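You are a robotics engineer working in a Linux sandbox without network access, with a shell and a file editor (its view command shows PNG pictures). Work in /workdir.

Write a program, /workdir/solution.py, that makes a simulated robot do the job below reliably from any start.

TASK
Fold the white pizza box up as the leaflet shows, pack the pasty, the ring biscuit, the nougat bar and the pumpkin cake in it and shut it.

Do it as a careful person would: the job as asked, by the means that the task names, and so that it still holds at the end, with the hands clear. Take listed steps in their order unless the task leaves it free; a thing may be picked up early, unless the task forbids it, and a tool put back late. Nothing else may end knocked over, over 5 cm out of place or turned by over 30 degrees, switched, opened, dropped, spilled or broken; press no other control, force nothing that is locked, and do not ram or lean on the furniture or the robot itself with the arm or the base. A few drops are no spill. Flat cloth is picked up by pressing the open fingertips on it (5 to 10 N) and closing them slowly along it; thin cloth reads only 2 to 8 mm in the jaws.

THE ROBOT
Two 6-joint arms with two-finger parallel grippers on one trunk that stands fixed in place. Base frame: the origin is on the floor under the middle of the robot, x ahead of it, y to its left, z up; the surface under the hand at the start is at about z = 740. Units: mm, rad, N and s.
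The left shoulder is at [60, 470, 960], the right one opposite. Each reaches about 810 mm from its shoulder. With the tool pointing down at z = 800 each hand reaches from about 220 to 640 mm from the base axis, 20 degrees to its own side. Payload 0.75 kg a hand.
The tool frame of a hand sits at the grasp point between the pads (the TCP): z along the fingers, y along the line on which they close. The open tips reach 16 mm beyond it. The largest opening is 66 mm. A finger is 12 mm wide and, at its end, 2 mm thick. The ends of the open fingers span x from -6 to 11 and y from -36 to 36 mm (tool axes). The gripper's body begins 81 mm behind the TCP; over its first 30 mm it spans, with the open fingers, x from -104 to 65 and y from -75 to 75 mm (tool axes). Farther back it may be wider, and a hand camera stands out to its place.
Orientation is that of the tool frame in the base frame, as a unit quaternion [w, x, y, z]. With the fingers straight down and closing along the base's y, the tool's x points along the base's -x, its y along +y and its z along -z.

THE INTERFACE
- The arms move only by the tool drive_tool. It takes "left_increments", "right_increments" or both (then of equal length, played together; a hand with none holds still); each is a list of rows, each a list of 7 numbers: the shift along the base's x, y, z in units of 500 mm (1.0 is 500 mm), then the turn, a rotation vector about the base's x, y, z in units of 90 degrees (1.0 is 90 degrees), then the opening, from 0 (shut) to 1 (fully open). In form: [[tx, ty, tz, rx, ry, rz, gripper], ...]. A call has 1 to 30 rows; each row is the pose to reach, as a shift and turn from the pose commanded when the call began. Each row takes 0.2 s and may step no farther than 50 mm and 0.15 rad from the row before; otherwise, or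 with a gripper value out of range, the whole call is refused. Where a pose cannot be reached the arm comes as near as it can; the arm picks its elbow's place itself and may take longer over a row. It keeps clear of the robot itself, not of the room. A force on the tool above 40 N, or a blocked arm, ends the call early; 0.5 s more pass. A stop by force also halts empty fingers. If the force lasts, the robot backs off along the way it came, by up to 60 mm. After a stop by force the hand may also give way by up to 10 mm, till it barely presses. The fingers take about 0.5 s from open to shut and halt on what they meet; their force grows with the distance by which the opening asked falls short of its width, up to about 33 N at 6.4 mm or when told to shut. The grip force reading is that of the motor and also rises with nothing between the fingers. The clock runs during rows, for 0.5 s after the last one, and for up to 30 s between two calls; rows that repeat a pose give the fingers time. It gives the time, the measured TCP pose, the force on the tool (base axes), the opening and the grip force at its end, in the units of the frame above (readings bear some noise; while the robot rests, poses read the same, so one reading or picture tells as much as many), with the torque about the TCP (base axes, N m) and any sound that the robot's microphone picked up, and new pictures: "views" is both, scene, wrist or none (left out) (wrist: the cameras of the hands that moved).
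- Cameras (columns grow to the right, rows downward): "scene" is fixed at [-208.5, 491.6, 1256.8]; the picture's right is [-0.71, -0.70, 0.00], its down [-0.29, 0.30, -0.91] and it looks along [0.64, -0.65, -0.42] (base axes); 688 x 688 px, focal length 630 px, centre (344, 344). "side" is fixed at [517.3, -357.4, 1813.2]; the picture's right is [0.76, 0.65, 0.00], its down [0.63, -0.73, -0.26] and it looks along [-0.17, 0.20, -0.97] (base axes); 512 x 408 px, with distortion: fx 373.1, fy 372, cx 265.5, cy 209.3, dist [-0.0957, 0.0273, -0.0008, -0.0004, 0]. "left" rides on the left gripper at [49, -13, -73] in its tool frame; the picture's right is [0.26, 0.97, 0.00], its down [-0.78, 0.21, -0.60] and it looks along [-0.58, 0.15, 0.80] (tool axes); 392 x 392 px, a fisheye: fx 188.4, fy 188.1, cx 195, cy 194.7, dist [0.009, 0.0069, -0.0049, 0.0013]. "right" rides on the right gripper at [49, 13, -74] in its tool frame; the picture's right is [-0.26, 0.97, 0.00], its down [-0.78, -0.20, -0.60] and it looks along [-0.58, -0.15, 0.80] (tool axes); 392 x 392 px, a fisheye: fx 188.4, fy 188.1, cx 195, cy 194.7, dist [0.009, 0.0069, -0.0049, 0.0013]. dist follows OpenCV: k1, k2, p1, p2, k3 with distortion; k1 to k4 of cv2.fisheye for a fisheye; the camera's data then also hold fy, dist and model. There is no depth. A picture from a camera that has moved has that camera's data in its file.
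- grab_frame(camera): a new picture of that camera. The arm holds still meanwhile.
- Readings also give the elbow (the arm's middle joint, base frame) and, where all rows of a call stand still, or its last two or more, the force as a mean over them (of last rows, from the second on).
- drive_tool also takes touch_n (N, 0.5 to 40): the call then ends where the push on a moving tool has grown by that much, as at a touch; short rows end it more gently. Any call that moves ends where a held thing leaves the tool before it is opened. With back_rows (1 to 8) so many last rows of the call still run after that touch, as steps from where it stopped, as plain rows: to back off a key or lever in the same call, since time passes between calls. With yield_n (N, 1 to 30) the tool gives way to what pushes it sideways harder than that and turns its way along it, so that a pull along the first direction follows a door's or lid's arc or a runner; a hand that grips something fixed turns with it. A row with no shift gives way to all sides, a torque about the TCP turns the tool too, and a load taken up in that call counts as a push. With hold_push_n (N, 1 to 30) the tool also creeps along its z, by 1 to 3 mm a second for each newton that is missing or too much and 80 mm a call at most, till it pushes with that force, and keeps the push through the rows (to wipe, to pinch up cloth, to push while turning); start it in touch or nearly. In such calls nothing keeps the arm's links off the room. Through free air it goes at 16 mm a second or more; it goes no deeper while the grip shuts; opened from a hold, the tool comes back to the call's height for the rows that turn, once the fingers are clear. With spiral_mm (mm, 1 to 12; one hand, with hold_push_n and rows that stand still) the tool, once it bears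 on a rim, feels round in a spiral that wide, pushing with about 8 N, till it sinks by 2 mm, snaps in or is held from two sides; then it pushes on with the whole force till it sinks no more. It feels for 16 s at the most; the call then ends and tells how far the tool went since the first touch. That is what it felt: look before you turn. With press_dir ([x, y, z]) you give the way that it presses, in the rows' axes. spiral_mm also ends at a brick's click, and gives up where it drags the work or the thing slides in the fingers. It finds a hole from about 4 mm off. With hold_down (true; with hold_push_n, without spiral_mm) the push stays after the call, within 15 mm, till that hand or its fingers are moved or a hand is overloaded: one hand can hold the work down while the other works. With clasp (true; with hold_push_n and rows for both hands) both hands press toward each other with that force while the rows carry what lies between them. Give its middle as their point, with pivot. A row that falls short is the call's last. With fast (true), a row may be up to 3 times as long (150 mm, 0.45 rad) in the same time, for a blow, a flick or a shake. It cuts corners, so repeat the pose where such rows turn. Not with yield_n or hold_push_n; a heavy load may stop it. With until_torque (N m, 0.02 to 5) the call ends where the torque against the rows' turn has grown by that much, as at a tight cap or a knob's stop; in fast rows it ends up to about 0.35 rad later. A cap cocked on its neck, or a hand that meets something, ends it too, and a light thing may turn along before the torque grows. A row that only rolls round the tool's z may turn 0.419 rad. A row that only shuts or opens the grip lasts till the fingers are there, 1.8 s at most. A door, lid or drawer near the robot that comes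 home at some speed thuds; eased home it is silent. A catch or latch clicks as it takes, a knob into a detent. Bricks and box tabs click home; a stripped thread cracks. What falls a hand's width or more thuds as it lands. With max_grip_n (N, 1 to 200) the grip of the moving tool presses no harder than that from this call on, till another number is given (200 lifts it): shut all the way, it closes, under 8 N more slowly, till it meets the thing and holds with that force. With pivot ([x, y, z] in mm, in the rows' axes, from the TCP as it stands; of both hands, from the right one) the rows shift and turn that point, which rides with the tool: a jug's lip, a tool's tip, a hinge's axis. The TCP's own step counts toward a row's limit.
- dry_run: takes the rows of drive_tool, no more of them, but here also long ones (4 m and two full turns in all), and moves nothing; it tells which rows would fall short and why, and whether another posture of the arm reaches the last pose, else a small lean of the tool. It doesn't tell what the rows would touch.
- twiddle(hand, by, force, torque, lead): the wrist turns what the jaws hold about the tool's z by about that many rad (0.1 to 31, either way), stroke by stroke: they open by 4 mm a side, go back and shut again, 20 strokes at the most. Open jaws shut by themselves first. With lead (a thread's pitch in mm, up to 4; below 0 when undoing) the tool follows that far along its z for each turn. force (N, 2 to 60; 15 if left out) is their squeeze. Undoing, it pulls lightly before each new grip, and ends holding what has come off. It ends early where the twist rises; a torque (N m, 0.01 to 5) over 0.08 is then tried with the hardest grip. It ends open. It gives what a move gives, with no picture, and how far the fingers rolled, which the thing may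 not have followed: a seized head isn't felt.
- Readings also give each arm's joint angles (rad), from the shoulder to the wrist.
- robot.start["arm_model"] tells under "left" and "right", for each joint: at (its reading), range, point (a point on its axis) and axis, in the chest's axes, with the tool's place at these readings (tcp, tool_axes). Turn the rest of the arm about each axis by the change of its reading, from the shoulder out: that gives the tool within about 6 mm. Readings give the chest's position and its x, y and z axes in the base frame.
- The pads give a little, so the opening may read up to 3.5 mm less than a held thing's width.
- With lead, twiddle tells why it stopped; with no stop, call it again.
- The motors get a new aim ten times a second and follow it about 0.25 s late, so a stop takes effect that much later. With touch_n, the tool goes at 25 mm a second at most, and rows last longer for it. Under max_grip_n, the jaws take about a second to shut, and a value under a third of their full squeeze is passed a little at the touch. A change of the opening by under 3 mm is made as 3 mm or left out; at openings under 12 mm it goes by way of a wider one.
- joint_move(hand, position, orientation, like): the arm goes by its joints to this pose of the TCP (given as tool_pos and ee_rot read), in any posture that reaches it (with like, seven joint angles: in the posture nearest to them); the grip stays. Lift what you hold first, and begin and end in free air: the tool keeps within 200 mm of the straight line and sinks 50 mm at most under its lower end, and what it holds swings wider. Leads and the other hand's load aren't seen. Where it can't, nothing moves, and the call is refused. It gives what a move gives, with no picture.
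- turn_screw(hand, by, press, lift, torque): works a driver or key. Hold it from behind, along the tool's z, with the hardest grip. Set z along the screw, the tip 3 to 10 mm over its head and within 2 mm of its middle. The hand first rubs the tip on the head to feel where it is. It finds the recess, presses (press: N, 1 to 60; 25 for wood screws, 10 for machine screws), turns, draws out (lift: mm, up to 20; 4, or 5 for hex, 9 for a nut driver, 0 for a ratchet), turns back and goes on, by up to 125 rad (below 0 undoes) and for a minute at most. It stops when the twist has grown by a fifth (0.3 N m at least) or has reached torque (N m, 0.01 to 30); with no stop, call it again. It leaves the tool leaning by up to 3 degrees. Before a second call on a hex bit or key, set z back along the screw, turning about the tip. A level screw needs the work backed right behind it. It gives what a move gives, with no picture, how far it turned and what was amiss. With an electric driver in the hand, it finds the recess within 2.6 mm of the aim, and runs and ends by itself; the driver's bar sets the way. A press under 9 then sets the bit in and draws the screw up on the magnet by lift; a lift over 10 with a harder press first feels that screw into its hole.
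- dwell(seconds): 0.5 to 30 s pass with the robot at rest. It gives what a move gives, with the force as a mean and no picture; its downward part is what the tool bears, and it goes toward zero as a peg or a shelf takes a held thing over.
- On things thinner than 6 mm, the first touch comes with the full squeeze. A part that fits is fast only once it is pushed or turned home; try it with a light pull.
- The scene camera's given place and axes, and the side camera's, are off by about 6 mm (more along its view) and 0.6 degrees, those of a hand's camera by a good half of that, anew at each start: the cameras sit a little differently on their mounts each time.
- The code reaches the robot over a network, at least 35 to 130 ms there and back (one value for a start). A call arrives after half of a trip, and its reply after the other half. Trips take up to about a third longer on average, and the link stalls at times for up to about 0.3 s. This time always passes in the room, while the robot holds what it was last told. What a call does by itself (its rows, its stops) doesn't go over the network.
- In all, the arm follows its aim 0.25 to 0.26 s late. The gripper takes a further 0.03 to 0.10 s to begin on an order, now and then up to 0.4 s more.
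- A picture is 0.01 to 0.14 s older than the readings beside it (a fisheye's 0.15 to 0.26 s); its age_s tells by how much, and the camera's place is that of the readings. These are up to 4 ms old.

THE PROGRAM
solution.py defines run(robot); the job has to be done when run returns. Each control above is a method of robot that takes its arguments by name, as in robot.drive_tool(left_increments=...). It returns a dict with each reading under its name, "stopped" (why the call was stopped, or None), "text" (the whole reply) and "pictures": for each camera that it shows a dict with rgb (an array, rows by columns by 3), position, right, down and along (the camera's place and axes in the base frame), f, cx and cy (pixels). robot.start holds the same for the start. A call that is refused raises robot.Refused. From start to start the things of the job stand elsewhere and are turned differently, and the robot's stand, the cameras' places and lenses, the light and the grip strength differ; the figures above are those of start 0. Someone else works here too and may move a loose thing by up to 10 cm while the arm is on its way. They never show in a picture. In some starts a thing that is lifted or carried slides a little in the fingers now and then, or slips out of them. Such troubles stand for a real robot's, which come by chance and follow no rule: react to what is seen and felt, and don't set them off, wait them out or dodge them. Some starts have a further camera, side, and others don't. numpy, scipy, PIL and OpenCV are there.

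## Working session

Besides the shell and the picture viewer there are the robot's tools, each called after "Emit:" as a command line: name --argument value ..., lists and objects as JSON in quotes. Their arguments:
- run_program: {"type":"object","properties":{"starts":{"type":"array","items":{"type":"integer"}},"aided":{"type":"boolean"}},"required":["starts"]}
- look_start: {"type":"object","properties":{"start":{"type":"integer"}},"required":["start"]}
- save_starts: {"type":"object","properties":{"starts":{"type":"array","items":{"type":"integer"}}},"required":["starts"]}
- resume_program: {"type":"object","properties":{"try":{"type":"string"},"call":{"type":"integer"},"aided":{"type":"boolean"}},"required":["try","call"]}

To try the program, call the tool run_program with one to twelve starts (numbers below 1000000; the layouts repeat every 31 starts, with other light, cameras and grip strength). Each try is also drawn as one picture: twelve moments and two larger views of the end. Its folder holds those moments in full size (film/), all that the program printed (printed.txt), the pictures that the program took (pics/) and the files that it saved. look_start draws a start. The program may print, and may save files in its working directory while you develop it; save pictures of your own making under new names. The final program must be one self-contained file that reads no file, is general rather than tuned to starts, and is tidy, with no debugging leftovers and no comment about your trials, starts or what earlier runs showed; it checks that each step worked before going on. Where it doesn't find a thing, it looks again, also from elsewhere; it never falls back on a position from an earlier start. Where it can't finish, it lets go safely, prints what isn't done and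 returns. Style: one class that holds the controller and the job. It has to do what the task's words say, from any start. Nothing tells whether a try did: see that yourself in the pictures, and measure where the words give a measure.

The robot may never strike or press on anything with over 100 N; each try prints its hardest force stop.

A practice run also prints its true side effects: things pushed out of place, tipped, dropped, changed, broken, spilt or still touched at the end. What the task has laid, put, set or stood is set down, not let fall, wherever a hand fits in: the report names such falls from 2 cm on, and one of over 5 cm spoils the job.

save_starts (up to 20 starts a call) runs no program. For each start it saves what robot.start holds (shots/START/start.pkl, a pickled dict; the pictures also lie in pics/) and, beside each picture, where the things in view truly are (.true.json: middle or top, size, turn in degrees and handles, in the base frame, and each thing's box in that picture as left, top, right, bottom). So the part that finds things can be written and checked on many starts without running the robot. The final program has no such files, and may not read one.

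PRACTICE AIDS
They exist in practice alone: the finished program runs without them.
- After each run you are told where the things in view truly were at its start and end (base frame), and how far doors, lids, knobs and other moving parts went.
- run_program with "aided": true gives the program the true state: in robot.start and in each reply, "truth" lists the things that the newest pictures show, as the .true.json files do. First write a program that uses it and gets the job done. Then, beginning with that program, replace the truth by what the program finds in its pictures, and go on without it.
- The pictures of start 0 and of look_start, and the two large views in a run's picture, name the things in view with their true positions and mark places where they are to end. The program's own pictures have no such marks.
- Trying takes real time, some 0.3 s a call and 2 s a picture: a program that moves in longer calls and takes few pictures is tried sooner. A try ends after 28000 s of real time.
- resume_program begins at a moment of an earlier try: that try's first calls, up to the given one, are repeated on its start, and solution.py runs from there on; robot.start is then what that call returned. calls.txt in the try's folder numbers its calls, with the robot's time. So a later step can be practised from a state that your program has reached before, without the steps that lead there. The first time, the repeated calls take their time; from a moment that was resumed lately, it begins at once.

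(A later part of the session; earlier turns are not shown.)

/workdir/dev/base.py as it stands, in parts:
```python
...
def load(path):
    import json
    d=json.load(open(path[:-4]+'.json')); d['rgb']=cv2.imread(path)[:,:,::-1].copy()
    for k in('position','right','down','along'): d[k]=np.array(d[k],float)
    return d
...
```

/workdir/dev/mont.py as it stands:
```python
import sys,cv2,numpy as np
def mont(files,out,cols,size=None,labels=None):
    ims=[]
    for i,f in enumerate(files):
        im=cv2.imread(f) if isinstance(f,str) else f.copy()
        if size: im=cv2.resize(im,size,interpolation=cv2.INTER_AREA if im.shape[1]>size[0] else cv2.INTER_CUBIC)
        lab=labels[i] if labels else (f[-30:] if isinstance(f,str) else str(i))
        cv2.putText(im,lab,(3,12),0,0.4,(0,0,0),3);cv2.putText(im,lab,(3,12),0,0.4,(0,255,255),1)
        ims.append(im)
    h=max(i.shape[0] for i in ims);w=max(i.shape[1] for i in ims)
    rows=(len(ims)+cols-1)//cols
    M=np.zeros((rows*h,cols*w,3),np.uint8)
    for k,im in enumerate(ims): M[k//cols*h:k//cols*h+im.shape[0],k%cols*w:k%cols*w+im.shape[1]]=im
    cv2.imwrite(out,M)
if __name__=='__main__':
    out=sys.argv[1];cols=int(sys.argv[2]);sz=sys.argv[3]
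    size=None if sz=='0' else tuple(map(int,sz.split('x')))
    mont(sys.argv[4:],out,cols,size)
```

```bash
cd /workdir; ls; ls dev; cat dev/base.py
```

```text
dev
pics
runs
shots
solution.py
start0
__pycache__
base.py
cam.py
ctl.py
geo.py
id_004_start1.pkl
id_004_start4.pkl
kin.py
l1.png
m1.png
m2.png
m3.png
mont.py
show.py
summ.py
t1.py
t2.py
t3.py
import numpy as np, cv2
from scipy.spatial.transform import Rotation as Rot
from scipy.optimize import least_squares
from scipy.ndimage import map_coordinates
np.set_printoptions(precision=2,suppress=True,linewidth=200)
TABLE=740.
SIGN={'left':-1,'right':1}
SHOULDER={'left':np.array([60,470,960.]),'right':np.array([60,-470,960.])}
RANGE=np.array([[-3.054,3.054],[-1.815,1.2217],[0.035,3.106],[-3.054,3.054],[-1.832,2.199],[-3.054,3.054]])
def rx(a): c,s=np.cos(a),np.sin(a); return np.array([[1,0,0],[0,c,-s],[0,s,c]])
def ry(a): c,s=np.cos(a),np.sin(a); return np.array([[c,0,s],[0,1,0],[-s,0,c]])
def rz(a): c,s=np.cos(a),np.sin(a); return np.array([[c,-s,0],[s,c,0],[0,0,1]])
def rexp(v): return cv2.Rodrigues(np.asarray(v,float))[0]
def rlog(R): return Rot.from_matrix(R).as_rotvec()
def q2R(q): return Rot.from_quat([q[1],q[2],q[3],q[0]]).as_matrix()
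def pose(R=np.eye(3),p=(0,0,0)):
    T=np.eye(4);T[:3,:3]=R;T[:3,3]=p;return T
def inv(T): return pose(T[:3,:3].T,-T[:3,:3].T@T[:3,3])
def app(T,P): return np.asarray(P,float)@T[:3,:3].T+T[:3,3]
def unit(v): v=np.asarray(v,float); return v/np.linalg.norm(v,axis=-1,keepdims=True)
def blend(A,B,s): return pose(rexp(rlog(B[:3,:3]@A[:3,:3].T)*s)@A[:3,:3],A[:3,3]+(B[:3,3]-A[:3,3])*s)
DOWN=np.diag([-1.,1,-1])
rad=np.radians; deg=np.degrees
def fk(h,q,full=False):
    s=SIGN[h];R1=rz(s*q[0]);R2=R1@ry(q[1]);R3=R2@ry(q[2]);R4=R3@rz(s*q[3]);R5=R4@ry(q[4]);R6=R5@rz(s*q[5])
    e=SHOULDER[h]+R2@[59.55,0,300];w=e+R3[:,2]*300;T=pose(R6,w+R5[:,2]*199.7)
    if full:
        return T,np.array([SHOULDER[h],SHOULDER[h],e,w,w,w]),np.array([s*R1[:,2],R1[:,1],R1[:,1],s*R3[:,2],R4[:,1],s*R5[:,2]])
    return T
def jac(h,q):
    T,P,A=fk(h,q,True); return np.vstack([np.cross(A,T[:3,3]-P).T,A.T])
def ik(h,T):
    s=SIGN[h];w=T[:3,3]-T[:3,2]*199.7-SHOULDER[h];a=np.arctan2(w[1],w[0]);r=np.hypot(w[0],w[1]);d=np.linalg.norm(w)
    L=np.hypot(59.55,300);off=np.arctan2(59.55,300)
    if d>=L+300: return None
    q2=np.arctan2(r,w[2])-np.arccos((L*L+d*d-9e4)/(2*L*d))-off
    q3=np.pi-np.arccos((L*L+9e4-d*d)/(600*L))+off
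    M=(rz(a)@ry(q2+q3)).T@T[:3,:3]
    return np.array([s*a,q2,q3,s*np.arctan2(M[1,2],M[0,2]),np.arccos(np.clip(M[2,2],-1,1)),s*np.arctan2(M[2,1],-M[2,0])])
# ---------------- cameras
def campose(c): return pose(np.array([c['right'],c['down'],c['along']],float).T,c['position'])
def ortho(T):
    u,_,v=np.linalg.svd(T[:3,:3]); return pose(u@v,T[:3,3])
def pix(c,X):
    m=c.get('model'); fy=c.get('fy',c['f'])
    if m=='fisheye':
        r=np.hypot(X[...,0],X[...,1])+1e-9; t=np.minimum(np.arctan2(r,X[...,2]),1.5); k=c['dist']; t2=t*t
        s=t*(1+t2*(k[0]+t2*(k[1]+t2*(k[2]+t2*k[3]))))/r; x,y=X[...,0]*s,X[...,1]*s
    else:
        z=np.maximum(X[...,2],1.);x,y=X[...,0]/z,X[...,1]/z
        if m:
            k1,k2,p1,p2,k3=c['dist']; r2=np.minimum(x*x+y*y,1.5); s=1+r2*(k1+r2*(k2+r2*k3))
            x,y=x*s+2*p1*x*y+p2*(r2+2*x*x),y*s+p1*(r2+2*y*y)+2*p2*x*y
    return np.stack([c['f']*x+c['cx'],fy*y+c['cy']],-1)
def rays(c,px):
    px=np.asarray(px,float);x=(px[...,0]-c['cx'])/c['f'];y=(px[...,1]-c['cy'])/c.get('fy',c['f'])
    if c.get('model')=='fisheye':
        r=np.hypot(x,y)+1e-9;t=r.copy();k=c['dist']
        for _ in range(6): t2=t*t;t=r/(1+t2*(k[0]+t2*(k[1]+t2*(k[2]+t2*k[3]))))
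        return np.stack([x/r*np.sin(t),y/r*np.sin(t),np.cos(t)],-1)
    X=np.stack([x,y,np.ones_like(x)],-1)
    if c.get('model'):
        for _ in range(8): X[...,:2]+=(px-pix(c,X))/c['f']
    return unit(X)
# ---------------- box
def _mir(P): return [(-u,v) for u,v in P][::-1]
SU,FV,H=91.3,95.6,50.8
_side=[(SU,-92.8),(142.1,-92.8),(142.1,92.8),(SU,92.8)]
_fear=[(94,92.8),(140.6,92.8),(140.6,132.5),(129.5,153.2),(94,153.2)]
_bear=[(94,-92.8),(94,-149.2),(129.5,-149.2),(140.6,-128.5),(140.6,-92.8)]
_wing=[(87.1,-151),(87.1,-322.5),(131,-305),(131,-197.4),(124.5,-183.5),(115,-169.5),(103,-157.5)]
PANELS={ # name: parent, hinge point, hinge axis, outline (ccw seen from above when flat)
 'base':(None,(0,0),(1,0),[(-SU,-FV),(SU,-FV),(SU,FV),(-SU,FV)]),
 'left side':('base',(SU,0),(0,-1),_side),
 'right side':('base',(-SU,0),(0,1),_mir(_side)),
 'left front ear':('left side',(117,92.8),(1,0),_fear),
 'right front ear':('right side',(-117,92.8),(1,0),_mir(_fear)),
 'left back ear':('left side',(117,-92.8),(-1,0),_bear),
 'right back ear':('right side',(-117,-92.8),(-1,0),_mir(_bear)),
 'front wall':('base',(0,FV),(1,0),[(-92.3,FV),(92.3,FV),(92.3,146.3),(-92.3,146.3)]),
 'wall top':('front wall',(0,146.3),(1,0),[(-89.4,146.3),(89.4,146.3),(89.4,152),(-89.4,152)]),
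 'inner wall':('wall top',(0,152),(1,0),[(-89.4,152),(89.4,152),(85.8,201.8),(-85.8,201.8)]),
 'back wall':('base',(0,-FV),(-1,0),[(-92.3,-146.3),(92.3,-146.3),(92.3,-FV),(-92.3,-FV)]),
 'lid':('back wall',(0,-146.3),(-1,0),[(-87.1,-329),(87.1,-329),(87.1,-146.3),(-87.1,-146.3)]),
 'left lid wing':('lid',(87.1,-237),(0,-1),_wing),
 'right lid wing':('lid',(-87.1,-237),(0,1),_mir(_wing)),
 'lid flap':('lid',(0,-329),(-1,0),[(-71.6,-371),(71.6,-371),(83,-329),(-83,-329)]),
}
NAMES=list(PANELS)
def panel_poses(ang):
    out={'base':np.eye(4)}
    for n,(par,p,a,_) in PANELS.items():
        if par:
            R=rexp(np.array([a[0],a[1],0.])*rad(ang.get(n,0.)));p=np.array([p[0],p[1],1.])
            out[n]=out[par]@pose(R,p-R@p)
    return out
def draw(c,Tcb,ang,scale=2,im=None,col=(255,0,0)):
    if im is None: im=cv2.resize(np.ascontiguousarray(c['rgb'][:,:,::-1]),None,fx=scale,fy=scale,interpolation=cv2.INTER_CUBIC)
    PP=panel_poses(ang)
    for n in NAMES:
        P=np.array(PANELS[n][3],float);Q=np.vstack([np.linspace(P[i],P[(i+1)%len(P)],12) for i in range(len(P))])
        X=app(Tcb@PP[n],np.c_[Q,np.full(len(Q),1.)])
        cv2.polylines(im,[np.int32(((pix(c,X)+.5)*scale-.5)*8)],True,col,1,cv2.LINE_AA,3)
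    return im
def inside(poly,Q,m=0.):
    P=np.array(poly,float);d=unit(np.roll(P,-1,0)-P);n=np.c_[d[:,1],-d[:,0]]
    return ((Q[:,None,:]-P)*n).sum(-1).max(1)<m
def outline(step=5.):
    pts=[];nrm=[]
    for n in NAMES:
        P=np.array(PANELS[n][3],float)
        for a,b in zip(P,np.roll(P,-1,0)):
            L=np.linalg.norm(b-a);k=max(int(L/step),1);d=(b-a)/L
            for s in (np.arange(k)+.5)/k: pts.append(a+(b-a)*s);nrm.append([d[1],-d[0]])
    pts=np.array(pts);nrm=np.array(nrm);ok=np.ones(len(pts),bool)
    for n in NAMES:
        for k in(1,5,9): ok&=~inside(PANELS[n][3],pts+k*nrm,.5)
    return pts[ok],nrm[ok]
OUT,OUTN=outline()
def sample(im,px): return map_coordinates(im,[px[...,1],px[...,0]],order=1,mode='nearest')
def infield(c,px,m=6):
    h,w=c['rgb'].shape[:2];ok=(px[...,0]>m)&(px[...,0]<w-1-m)&(px[...,1]>m)&(px[...,1]<h-1-m)
    if c.get('model')=='fisheye': ok&=np.hypot(px[...,0]-c['cx'],px[...,1]-c['cy'])<205-m
    return ok
def fit_flat(c,Tcb,ranges=(14,8,4,3),sig=(15,.08),verbose=False,pts=None):
    """refine camera<-box pose on the flat blank's outline"""
    im=c['rgb'].astype(np.float32);B=cv2.GaussianBlur(im[:,:,2],(0,0),.7);Rd=cv2.GaussianBlur(im[:,:,0],(0,0),.7)
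    O,N=(OUT,OUTN) if pts is None else pts
    T0=Tcb.copy();x=np.zeros(6)
    def TT(x): return pose(rexp(x[3:]),x[:3])@T0
    for rg in ranges:
        T=TT(x);eye=inv(T)[:3,3];facing=((eye[:2]-O)*N).sum(1)>0
        P=np.c_[O,np.full(len(O),1.7)];px=pix(c,app(T,P));pt=pix(c,app(T,P+np.c_[-N[:,1],N[:,0],0*N[:,0]]))-px;pn=pix(c,app(T,P+np.c_[N,0*N[:,0]]))-px
        n=unit(np.c_[pt[:,1],-pt[:,0]]);n*=np.sign((n*pn).sum(1))[:,None]
        s=np.arange(-rg-3,rg+3.01,.5);L=px[:,None]+n[:,None]*s[None,:,None];b=sample(B,L);r=sample(Rd,L)
        g=(b[:,:-4]-b[:,4:]);g[:,:4]=0;g[:,-4:]=0
        ok_=(r[:,8:]>.45*r[:,:-8])
        g[:,2:-2]*=ok_
        k=np.argmax(g*(1-.3*np.abs(s[2:-2])/rg),1);i=np.arange(len(k));k=np.clip(k,4,g.shape[1]-5)
        gg=(b[:,:-4]-b[:,4:]);w=np.stack([np.maximum(gg[i,k+j]-.4*gg[i,k],0) for j in range(-3,4)],1)
        off=s[k+2]+(w*np.arange(-3,4)*.5).sum(1)/(w.sum(1)+1e-6)
        tgt=px+n*off[:,None];ok=(g[i,k]>20)&infield(c,tgt)
        if ok.sum()<10: return None,0,0
        def res(x): return np.r_[((pix(c,app(TT(x),P[ok]))-tgt[ok])*n[ok]).sum(1),x[:3]/sig[0]*.5,x[3:]/sig[1]*.5]
        sol=least_squares(res,x,loss='cauchy',f_scale=max(rg/6,.5),x_scale=[1,1,1,.005,.005,.005]);x=sol.x
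    e=sol.fun[:-6];good=np.abs(e)<1
    if verbose: return TT(x),good.sum(),np.std(e[good]),(np.where(ok)[0],e,np.linalg.norm(pn,axis=1)[ok],facing[ok])
    return TT(x),good.sum(),np.std(e[good])
def load(path):
    import json
    d=json.load(open(path[:-4]+'.json')); d['rgb']=cv2.imread(path)[:,:,::-1].copy()
    for k in('position','right','down','along'): d[k]=np.array(d[k],float)
    return d
def true_box(T):
    b=T['white pizza box'];a=rad(b['yaw']-180)
    if 'white pizza box inner wall' in T and abs(T['white pizza box inner wall']['centre'][2]-741)<1 and 'white pizza box back wall' in T:
        d=np.array(T['white pizza box inner wall']['pivot'][:2])-T['white pizza box back wall']['pivot'][:2];a=np.arctan2(d[1],d[0])-np.pi/2
    return pose(rz(a),[b['centre'][0],b['centre'][1],TABLE])
```

```bash
cd /workdir; cat dev/ctl.py; cat solution.py; cat dev/show.py; ls runs
```

```text
from base import *
import pickle,time,sys
BAND=np.array([.005,.024,.008,.006,.007,.005]);SAG=np.array([0,.004,.001,0,.012,0])
CAL1=dict(off=np.array([11.79,7.78,4.59,-39.82,-19.5,-25.99])*1e-3,base=pose(rexp(np.array([-3.13,-6.98,3.9])*1e-3),[3.72,-1.43,-.72]),tool=pose(rexp(np.array([-.81,-2.35,-.97])*1e-3),[2.9,3.76,.31]))
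CAL0=dict(off=np.zeros(6),base=np.eye(4),tool=np.eye(4))
OUTF=None
def say(*a):
    global OUTF
    if OUTF is None: OUTF=open('out.txt','w')
    print(*a,file=OUTF,flush=True)
class Ctl:
    def __init__(s,robot,cal=None,state=None):
        Ctl.last=s;s.robot=robot;s.r=dict(robot.start);s.truth={};s.log=[];s.note(robot.start)
        s.cal={'left':CAL0,'right':cal or CAL0}
        s.cmd={h:s.read(h) for h in SIGN};s.g={h:s.r[h+'_finger_gap'] for h in SIGN}
        if s.r['t']==0:
            for h in SIGN: s.cmd[h]=pose(DOWN,s.cmd[h][:3,3])
        s.n=0;s.states={};s.lean={h:np.zeros(6) for h in SIGN}
        s.aim={h:s.tcp(h) for h in SIGN}
        if state:
            d=pickle.load(open(f'/workdir/runs/{state[0]}/states.pkl','rb'))[state[1]];s.__dict__.update(d);s.note(robot.start)
    def call(s,name,**k):
        r=getattr(s.robot,name)(**k);s.note(r);s.n+=1;return r
    def mark(s,tag):
        s.states[s.n]=pickle.loads(pickle.dumps({k:getattr(s,k) for k in('cmd','g','n','lean','aim','truth','r','cal')}));say('MARK',tag,s.n);s.save()
    def note(s,r):
        s.r.update({k:v for k,v in r.items() if k!='pictures'})
        for t in r.get('truth',[]): s.truth[t['name']]=t
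    def read(s,h): return pose(q2R(s.r[h+'_ee_rot']),s.r[h+'_tool_pos'])
    def q(s,h):
        q=np.delete(s.r[h+'_joint angles'],2);J=jac(h,q)[:3]
        return q+J.T@np.linalg.solve(J@J.T+np.eye(3)*400,np.array(s.r[h+'_tool_pos'])-fk(h,q)[:3,3])
    def tcp(s,h): return s.cal[h]['base']@fk(h,s.q(h)+s.cal[h]['off'])
    def solve(s,h,T):
        q=ik(h,inv(s.cal[h]['base'])@T)
        if q is None: raise RuntimeError('out of reach')
        q=q-s.cal[h]['off']
        if (q<RANGE[:,0]+.03).any() or (q>RANGE[:,1]-.03).any(): raise RuntimeError(f'limit {q}')
        return q
    def rows(s,h,Ts,gs):
        C=s.cmd[h];return [list((T[:3,3]-C[:3,3])/500)+list(rlog(T[:3,:3]@C[:3,:3].T)/(np.pi/2))+[float(np.clip(g/66,0,1))] for T,g in zip(Ts,gs)]
    def raw(s,h,Ts,gs=None,**k):
        gs=[s.g[h]]*len(Ts) if gs is None else gs
        for i in range(0,len(Ts),30):
            r=s.call('drive_tool',**{h+'_increments':s.rows(h,Ts[i:i+30],gs[i:i+30])},**k)
            s.cmd[h]=Ts[i:i+30][-1];s.g[h]=gs[i:i+30][-1]
            s.log.append(dict(kind='move',h=h,path=Ts[i:i+30],q=s.q(h),force=r[h+'_force'],torque=r[h+'_wrist_torque'],k=k))
            if r['stopped']:
                say('STOP',r['stopped'])
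                if 'commanded pose is now' in r['stopped']: s.cmd[h]=s.read(h)
                break
        for l in r['text'].split('\n'):
            if 'sound' in l or 'hear' in l or 'microphone' in l: say('SOUND',l)
        return r
    def play(s,h,Ts,gs=None,push=None,fresh=True,rest=True,**k):
        """follow true TCP poses with dead-band feed-forward; push = force (N, base axes) per row"""
        prev=s.q(h) if fresh else s.solve(h,s.aim[h]);out=[]
        for i,T in enumerate(Ts):
            q=s.solve(h,T);d=q-prev;prev=q
            s.lean[h]=np.clip(s.lean[h]+d/.0015,-1,1)
            qc=q-SAG
            if push is not None:
                f=np.asarray(push,float);f=f[i] if f.ndim>1 else f
                qc=qc+jac(h,q)[:3].T@f/1000/STIFF
                s.lean[h][1]=0
            qc=qc+BAND*s.lean[h]
            out.append(fk(h,qc))
        s.aim[h]=Ts[-1]
        if rest:
            out+=[out[-1],fk(h,qc-BAND*s.lean[h]*.8)];s.lean[h]*=.2
            if gs is not None: gs=list(gs)+[gs[-1]]*2
        return s.raw(h,out,gs,**k)
    def line(s,h,T,g=None,step=25,astep=.09,hold=0,**k):
        C=s.tcp(h) if k.get('fresh',True) else s.aim[h];n=int(max(np.linalg.norm(T[:3,3]-C[:3,3])/step,np.linalg.norm(rlog(T[:3,:3]@C[:3,:3].T))/astep))+1
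        g=s.g[h] if g is None else g
        return s.play(h,[blend(C,T,i/n) for i in range(1,n+1)]+[T]*hold,[g]*(n+hold),**k)
    def joints(s,h,T,g=None,**k):
        q0=s.q(h);q1=s.solve(h,T);F=lambda t:s.cal[h]['base']@fk(h,q0+(q1-q0)*t+s.cal[h]['off'])
        P=[F(t) for t in np.linspace(0,1,21)]
        n=int(20*max(max(np.linalg.norm(a[:3,3]-b[:3,3])/28,np.linalg.norm(rlog(a[:3,:3]@b[:3,:3].T))/.1) for a,b in zip(P,P[1:])))+1
        return s.play(h,[F(i/n) for i in range(1,n+1)],[s.g[h] if g is None else g]*n,**k)
    def pic(s,cam,tag=''):
        c=s.call('grab_frame',camera=cam)['pictures'][cam]
        s.log.append(dict(kind='pic',cam=cam,c=c,tag=tag,read={h:s.read(h) for h in SIGN},tcp={h:s.tcp(h) for h in SIGN},q={h:s.q(h) for h in SIGN},cmd=dict(s.cmd),gap={h:s.r[h+'_finger_gap'] for h in SIGN},truth=dict(s.truth),force={h:s.r[h+'_force'] for h in SIGN},cal=s.cal))
        return c
    def angles(s): return {n[16:]:t['now'] for n,t in s.truth.items() if 'now' in t}
    def save(s): pickle.dump(s.log,open('log.pkl','wb'));pickle.dump(s.states,open('states.pkl','wb'))
STIFF=np.array([150,210,210,100,150,100.])
def main(f):
    def run(robot):
        import traceback
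        try: f(robot)
        except Exception: say(traceback.format_exc()[-700:])
        finally: Ctl.last.save()
    return run
import sys; sys.path.insert(0,'/workdir/dev')
from ctl import *
@main
def run(robot):
    c=Ctl(robot,CAL1);B=true_box(c.truth);h='right'
    def P(u,v,z,roll,gap):
        R=ry(-rad(roll))@rz(rad(90))@DOWN
        return B@pose(R,np.array([u,v,z])-R@[2.5,gap/2,16])
    def st(tag):
        T=inv(B)@c.tcp(h);g=c.r[h+'_finger_gap'];b=inv(B)@true_box(c.truth)
        say(tag,'in',app(T,[2.5,g/2,16]),'out',app(T,[2.5,-g/2,16]),'gap',g,c.r[h+'_grip_force'],'F',c.r[h+'_force'],'ang',c.angles()['left side'],'box',b[:2,3],c.truth['white pizza box']['tilt'])
    c.joints(h,P(81,0,40,-1,66),66)
    for top in (6,15,30,40):
        B=true_box(c.truth)
        c.line(h,P(81,0,10,-1,66),66);c.line(h,P(81,0,6,-1,66));st('hover')
        F=[0,0,-16]
        c.line(h,P(81,0,2,-1,66),step=2,push=F);st('down')
        c.line(h,P(81,0,2,-1,62),0,fresh=False,push=F,hold=3,max_grip_n=10);st('close')
        for roll in(3,6,10,15,20,25,30,35,40):
            if roll>top: break
            g=11*np.cos(rad(roll))+np.sqrt(51**2-(11*np.sin(rad(roll)))**2)
            c.line(h,P(81,0,2,roll,g),0,fresh=False,astep=.02,step=3,push=F);st(roll)
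        c.pic(h)
        c.line(h,P(81,0,2,top,66),66,hold=2,push=F,fresh=False);st('open')
        c.call('dwell',seconds=3);st('wait')
        c.line(h,P(81,0,8,-1,66),66,step=5);st('up')
    c.pic('scene')
import sys,glob,os,cv2; sys.path.insert(0,'/workdir/dev')
from mont import mont
# show.py run|last cam cols size [i,j,k|a:b]
run=sys.argv[1]
if run=='last': run=sorted(glob.glob('/workdir/runs/*'))[-1]
else: run=sorted(glob.glob('/workdir/runs/'+run+'*'))[-1]
if os.path.exists('/workdir/dev/m1.png'): os.remove('/workdir/dev/m1.png')
fs=sorted(f for c in sys.argv[2].split(',') for f in glob.glob(f'{run}/pics/*_{c}.png') if not os.path.basename(f).startswith('000'))
if len(sys.argv)>5:
    a=sys.argv[5]
    fs=fs[slice(*[int(x) if x else None for x in a.split(':')])] if ':' in a else [fs[int(i)] for i in a.split(',')]
z=int(sys.argv[4]);mont(fs,'/workdir/dev/m1.png',int(sys.argv[3]),(z,z),[os.path.basename(f)[:-4] for f in fs])
003_start1
004_start1
004_start4
005_start1
006_start1
007_start1
008_start1
```

View /workdir/start0/pics/000_scene.png

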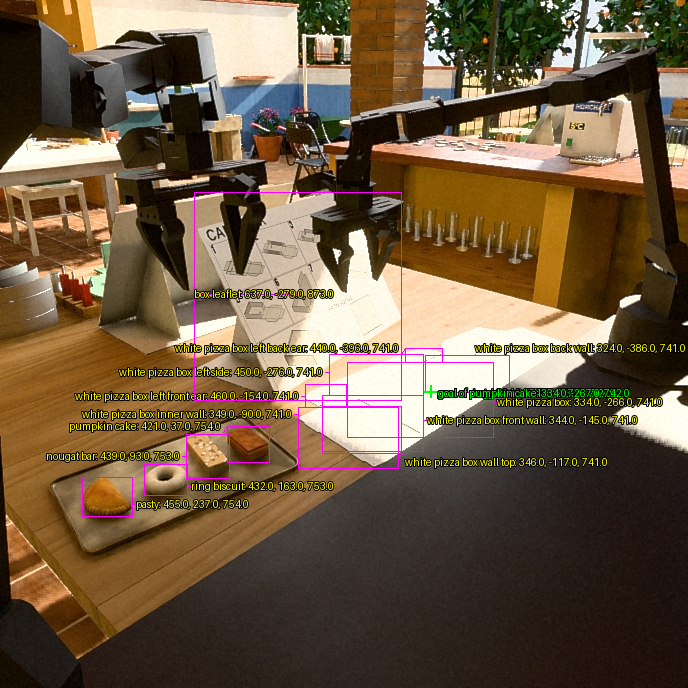

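```bash
cd /workdir; cat runs/008_start1/out.txt | cut -c1-220; ls shots/1 shots/1/pics; python3 -c "
import json
d=json.load(open('shots/1/pics/000_side.true.json'))
for t in (d if isinstance(d,list) else d.get('things',d)): print(t)
" | cut -c1-400
```

```text
hover in [79.15 -1.18  5.44] out [145.02  -0.89   3.52] gap 65.9 0.2 F [-0.5, -1.0, -0.5] ang 0.0 box [0. 0.] 0
down in [77.29 -3.56  1.89] out [142.85  -3.19  -0.49] gap 65.6 0.0 F [-1.4, 0.7, 19.2] ang 0.0 box [0. 0.] 0
close in [78.52 -3.71  1.98] out [142.19  -3.3    0.02] gap 63.7 8.9 F [3.6, 1.4, 16.6] ang 0.4 box [0.99 0.13] 0
3 in [78.26 -3.5   2.32] out [141.92  -3.16   4.62] gap 63.7 8.8 F [2.8, 1.6, 17.6] ang 5.3 box [0.99 0.13] 0
6 in [78.25 -3.35  2.4 ] out [141.41  -2.99   7.9 ] gap 63.4 8.4 F [4.1, 1.1, 17.9] ang 9.0 box [0.99 0.13] 0
open in [78.08 -3.47  2.28] out [143.15  -3.28   7.77] gap 65.3 0.0 F [6.0, 4.6, 16.4] ang 0.0 box [0. 0.] 0
wait in [77.9  -3.55  2.27] out [142.97  -3.63   7.79] gap 65.3 0.1 F [5.4, 3.3, 17.3] ang 0.0 box [0. 0.] 0
up in [79.15 -2.86  8.02] out [145.    -2.95   5.43] gap 65.9 0.0 F [-4.0, -1.1, 0.1] ang 0.0 box [-0.86 -1.12] 0
hover in [77.61 -2.02  3.24] out [143.47  -1.9    0.94] gap 65.9 0.1 F [1.1, 0.8, 0.2] ang 0.0 box [0. 0.] 0
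down in [77.43 -2.58  1.95] out [142.99  -2.51  -0.33] gap 65.6 0.0 F [2.3, 1.4, 18.0] ang 0.0 box [0. 0.] 0
close in [78.06 -2.65  2.02] out [142.34  -2.56   0.21] gap 64.3 8.0 F [4.0, 0.4, 15.2] ang 0.4 box [0.99 0.14] 0
3 in [77.87 -2.62  2.24] out [141.82  -2.6    4.71] gap 64.0 8.2 F [5.9, 2.2, 17.2] ang 5.4 box [0.99 0.14] 0
6 in [77.86 -2.61  2.08] out [141.6   -2.47   7.87] gap 64.0 7.8 F [5.6, 1.8, 16.4] ang 9.2 box [0.99 0.14] 0
10 in [77.55 -2.31  2.59] out [140.14  -2.31  12.67] gap 63.4 8.5 F [4.0, 2.1, 15.6] ang 14.3 box [0.99 0.14] 0
15 in [77.2  -2.37  2.71] out [138.29  -2.23  18.13] gap 63.0 8.1 F [2.7, -0.4, 14.1] ang 20.8 box [0.99 0.14] 0
open in [76.87 -2.78  2.76] out [140.01  -2.73  18.17] gap 65.0 0.1 F [2.4, 2.1, 14.0] ang 4.3 box [0. 0.] 0
wait in [76.88 -2.88  2.76] out [140.03  -2.83  18.17] gap 65.0 0.1 F [0.5, 2.8, 15.8] ang 4.3 box [0. 0.] 0
up in [77.81 -3.93  5.98] out [143.66  -3.81   3.35] gap 65.9 0.0 F [1.1, 0.7, 0.3] ang 4.3 box [-0.85 -1.13] 0
hover in [76.52 -2.24  2.29] out [142.38  -1.96  -0.06] gap 65.9 0.2 F [-0.8, 0.3, -0.4] ang 4.3 box [0. 0.] 0
down in [77.09 -2.32  1.95] out [142.65  -1.94  -0.32] gap 65.6 0.1 F [-2.7, -1.3, 20.9] ang 4.3 box [0. 0.] 0
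close in [77.64 -2.31  2.04] out [141.62  -2.1    0.18] gap 64.0 8.2 F [4.3, 2.1, 16.5] ang 4.7 box [0.99 0.14] 0
3 in [77.71 -2.44  2.12] out [141.36  -2.14   4.66] gap 63.7 8.4 F [5.2, 2.8, 16.8] ang 9.9 box [0.99 0.14] 0
6 in [77.78 -2.45  2.28] out [140.91  -2.27   8.14] gap 63.4 8.2 F [6.8, 3.7, 17.8] ang 13.8 box [0.99 0.14] 0
10 in [77.47 -2.35  2.63] out [139.66  -2.09  12.69] gap 63.0 8.5 F [6.7, 3.9, 17.5] ang 18.9 box [0. 0.] 0
15 in [77.17 -2.42  2.71] out [137.69  -2.15  17.91] gap 62.4 7.9 F [4.2, 2.7, 16.4] ang 25.2 box [0. 0.] 0
20 in [77.03 -2.02  2.55] out [135.42  -1.75  22.77] gap 61.8 8.0 F [2.0, 1.6, 15.4] ang 31.6 box [0. 0.] 0
25 in [78.03 -2.41  3.21] out [132.13  -1.81  27.25] gap 59.2 5.1 F [6.0, 1.5, 11.2] ang 37.3 box [0. 0.] 0
30 in [81.47 -5.01  3.24] out [124.74  -4.52  26.88] gap 49.3 4.2 F [5.5, 2.5, 10.5] ang 33.4 box [-7.79 -2.09] 0
open in [78.09 -5.57  2.87] out [134.64  -5.08  33.47] gap 64.3 0.1 F [2.0, -1.2, 13.4] ang 16.0 box [-12.74  -2.78] 0
wait in [78.09 -5.57  2.87] out [134.64  -5.09  33.47] gap 64.3 0.1 F [1.1, -0.9, 14.7] ang 16.0 box [-12.74  -2.78] 0
up in [78.29 -1.99  7.11] out [144.14  -1.99   4.61] gap 65.9 0.0 F [-2.6, -1.6, 0.8] ang 16.0 box [-14.58  -4.04] 0
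hover in [76.99 -3.04  2.91] out [142.85  -2.89   0.43] gap 65.9 0.0 F [1.8, 0.3, -0.7] ang 16.0 box [0. 0.] 0
down in [77.09 -3.25  2.11] out [142.65  -3.16  -0.17] gap 65.6 0.0 F [1.6, 1.9, 18.6] ang 16.0 box [0. 0.] 0
close in [77.58 -3.52  2.06] out [138.34  -3.59  -0.15] gap 60.8 8.0 F [1.9, 1.1, 13.9] ang 16.1 box [0. 0.] 0
3 in [77.85 -3.28  2.31] out [138.02  -3.27   4.33] gap 60.2 8.5 F [2.6, 0.8, 18.0] ang 21.4 box [0. 0.] 0
6 in [77.72 -3.21  2.23] out [137.3   -3.21   7.4 ] gap 59.8 8.1 F [3.0, 1.9, 13.1] ang 25.4 box [0. 0.] 0
10 in [77.72 -3.2   2.61] out [136.21  -3.16  11.73] gap 59.2 7.9 F [4.0, 1.8, 17.7] ang 30.7 box [0. 0.] 0
15 in [77.54 -3.35  2.78] out [134.08  -3.28  16.59] gap 58.2 7.9 F [-0.8, -0.8, 16.1] ang 37.2 box [0. 0.] 0
20 in [77.96 -3.12  3.15] out [131.27  -2.91  21.26] gap 56.3 5.5 F [4.2, 2.4, 11.5] ang 43.7 box [0. 0.] 0
25 in [81.79 -4.55  3.37] out [126.97  -4.35  23.09] gap 49.3 3.9 F [2.6, 0.8, 12.2] ang 45.4 box [-3.96 -0.55] 0
30 in [82.77 -5.11  3.04] out [122.74  -4.76  24.56] gap 45.4 8.1 F [3.4, -0.3, 13.0] ang 46.3 box [-7.92 -1.1 ] 0
35 in [81.66 -6.25  3.45] out [118.88  -6.02  27.84] gap 44.5 8.0 F [2.8, 1.7, 8.9] ang 51.5 box [-8.78 -2.23] 0
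40 in [79.96 -6.83  4.25] out [114.23  -6.43  31.04] gap 43.5 7.8 F [-1.6, -0.9, 14.9] ang 56.8 box [-10.76  -2.5 ] 0
open in [77.54 -6.68  2.88] out [127.99  -5.61  42.72] gap 64.3 0.1 F [0.1, -2.0, 14.5] ang 27.5 box [-11.75  -2.64] 0
wait in [77.53 -6.6   2.87] out [127.76  -5.52  42.52] gap 64.0 0.1 F [0.9, -2.2, 15.8] ang 27.5 box [-11.75  -2.64] 0
up in [78.04 -2.08  7.41] out [143.88  -1.93   4.79] gap 65.9 0.1 F [-0.5, -0.4, 0.9] ang 27.5 box [-14.58  -4.04] 0
shots/1:
pics
start.pkl

shots/1/pics:
000_left.json
000_left.png
000_left.true.json
000_right.json
000_right.png
000_right.true.json
000_scene.json
000_scene.png
000_scene.true.json
000_side.json
000_side.png
000_side.true.json
{'name': 'white pizza box', 'centre': [369.0, -197.0, 741.0], 'size': [182.0, 191.0, 2.0], 'yaw': 172.0, 'tilt': 0, 'foot_top_z': [740.0, 742.0], 'box': [245, 205, 313, 272]}
{'name': 'pasty', 'centre': [497.0, 80.0, 754.0], 'size': [76.0, 40.0, 20.0], 'yaw': -160.0, 'tilt': 0, 'foot_top_z': [744.0, 764.0], 'box': [321, 155, 334, 169]}
{'name': 'white pizza box inside', 'top': [369.0, -199.0, 742.0], 'size': [156.0, 156.0], 'yaw': 172.0}
{'name': 'ring biscuit', 'centre': [487.0, 157.0, 753.0], 'size': [55.0, 55.0, 18.0], 'yaw': -164.0, 'tilt': 0, 'foot_top_z': [744.0, 762.0], 'box': [314, 135, 330, 150]}
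{'name': 'nougat bar', 'centre': [452.0, 218.0, 753.0], 'size': [80.0, 30.0, 18.0], 'yaw': -167.0, 'tilt': 0, 'foot_top_z': [744.0, 762.0], 'box': [302, 121, 326, 132]}
{'name': 'pumpkin cake', 'centre': [446.0, 276.0, 754.0], 'size': [60.0, 34.0, 20.0], 'yaw': -162.0, 'tilt': 0, 'foot_top_z': [744.0, 764.0], 'box': [304, 105, 322, 118]}
{'name': 'white pizza box front wall', 'centre': [385.0, -77.0, 741.0], 'moves': 'turns', 'axis': [0.99, -0.14, 0.0], 'pivot': [382.0, -102.0, 741.0], 'now': -0.0, 'shut_open': [90.0, 0.0], 'box': [259, 191, 315, 217]}
{'name': 'white pizza box wall top', 'centre': [389.0, -49.0, 741.0], 'moves': 'turns', 'axis': [0.99, -0.14, 0.0], 'pivot': [389.0, -52.0, 741.0], 'now': -0.0, 'shut_open': [90.0, 0.0], 'box': [280, 194, 315, 202]}
{'name': 'white pizza box right front ear', 'centre': [270.0, -61.0, 741.0], 'handles': [[277.0, -39.0, 741.0]], 'moves': 'turns', 'axis': [0.99, -0.14, 0.0], 'pivot': [265.0, -89.0, 741.0], 'now': -0.0, 'shut_open': [90.0, 0.0], 'box': [245, 187, 263, 205]}
{'name': 'white pizza box inner wall', 'centre': [393.0, -22.0, 741.0], 'handles': [[395.0, -5.0, 741.0]], 'moves': 'turns', 'axis': [0.99, -0.14, 0.0], 'pivot': [389.0, -47.0, 741.0], 'now': 0.0, 'shut_open': [90.0, 0.0], 'box': [267, 177, 317, 201]}
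{'name': 'baking sheet', 'centre': [470.0, 175.0, 744.0], 'size': [170.0, 290.0, 8.0], 'yaw': -164.0, 'tilt': 0, 'foot_top_z': [740.0, 748.0], 'box': [287, 100, 349, 180]}
{'name': 'white pizza box right side', 'centre': [253.0, -181.0, 741.0], 'moves': 'turns', 'axis': [0.14, 0.99, 0.0], 'pivot': [278.0, -185.0, 741.0], 'now': 0.0, 'shut_open': [90.0, 0.0], 'box': [230, 201, 259, 258]}
{'name': 'white pizza box left front ear', 'centre': [501.0, -92.0, 741.0], 'handles': [[494.0, -68.0, 741.0]], 'moves': 'turns', 'axis': [0.99, -0.14, 0.0], 'pivot': [497.0, -121.0, 741.0], 'now': -0.0, 'shut_open': [90.0, 0.0], 'box': [313, 201, 328, 221]}
{'name': 'white pizza box left side', 'centre': [484.0, -213.0, 741.0], 'moves': 'turns', 'axis': [-0.14, -0.99, 0.0], 'pivot': [459.0, -209.0, 741.0], 'now': 0.0, 'shut_open': [90.0, 0.0], 'box': [300, 218, 327, 275]}
{'name': 'white pizza box back wall', 'centre': [352.0, -317.0, 741.0], 'moves': 'turns', 'axis': [-0.99, 0.14, 0.0], 'pivot': [356.0, -292.0, 741.0], 'now': -0.0, 'shut_open': [90.0, 0.0], 'box': [241, 259, 300, 288]}
{'name': 'white pizza box right back ear', 'centre': [237.0, -301.0, 741.0], 'handles': [[239.0, -322.0, 741.0]], 'moves': 'turns', 'axis': [-0.99, 0.14, 0.0], 'pivot': [240.0, -273.0, 741.0], 'now': 0.0, 'shut_open': [90.0, 0.0], 'box': [228, 255, 245, 275]}
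```

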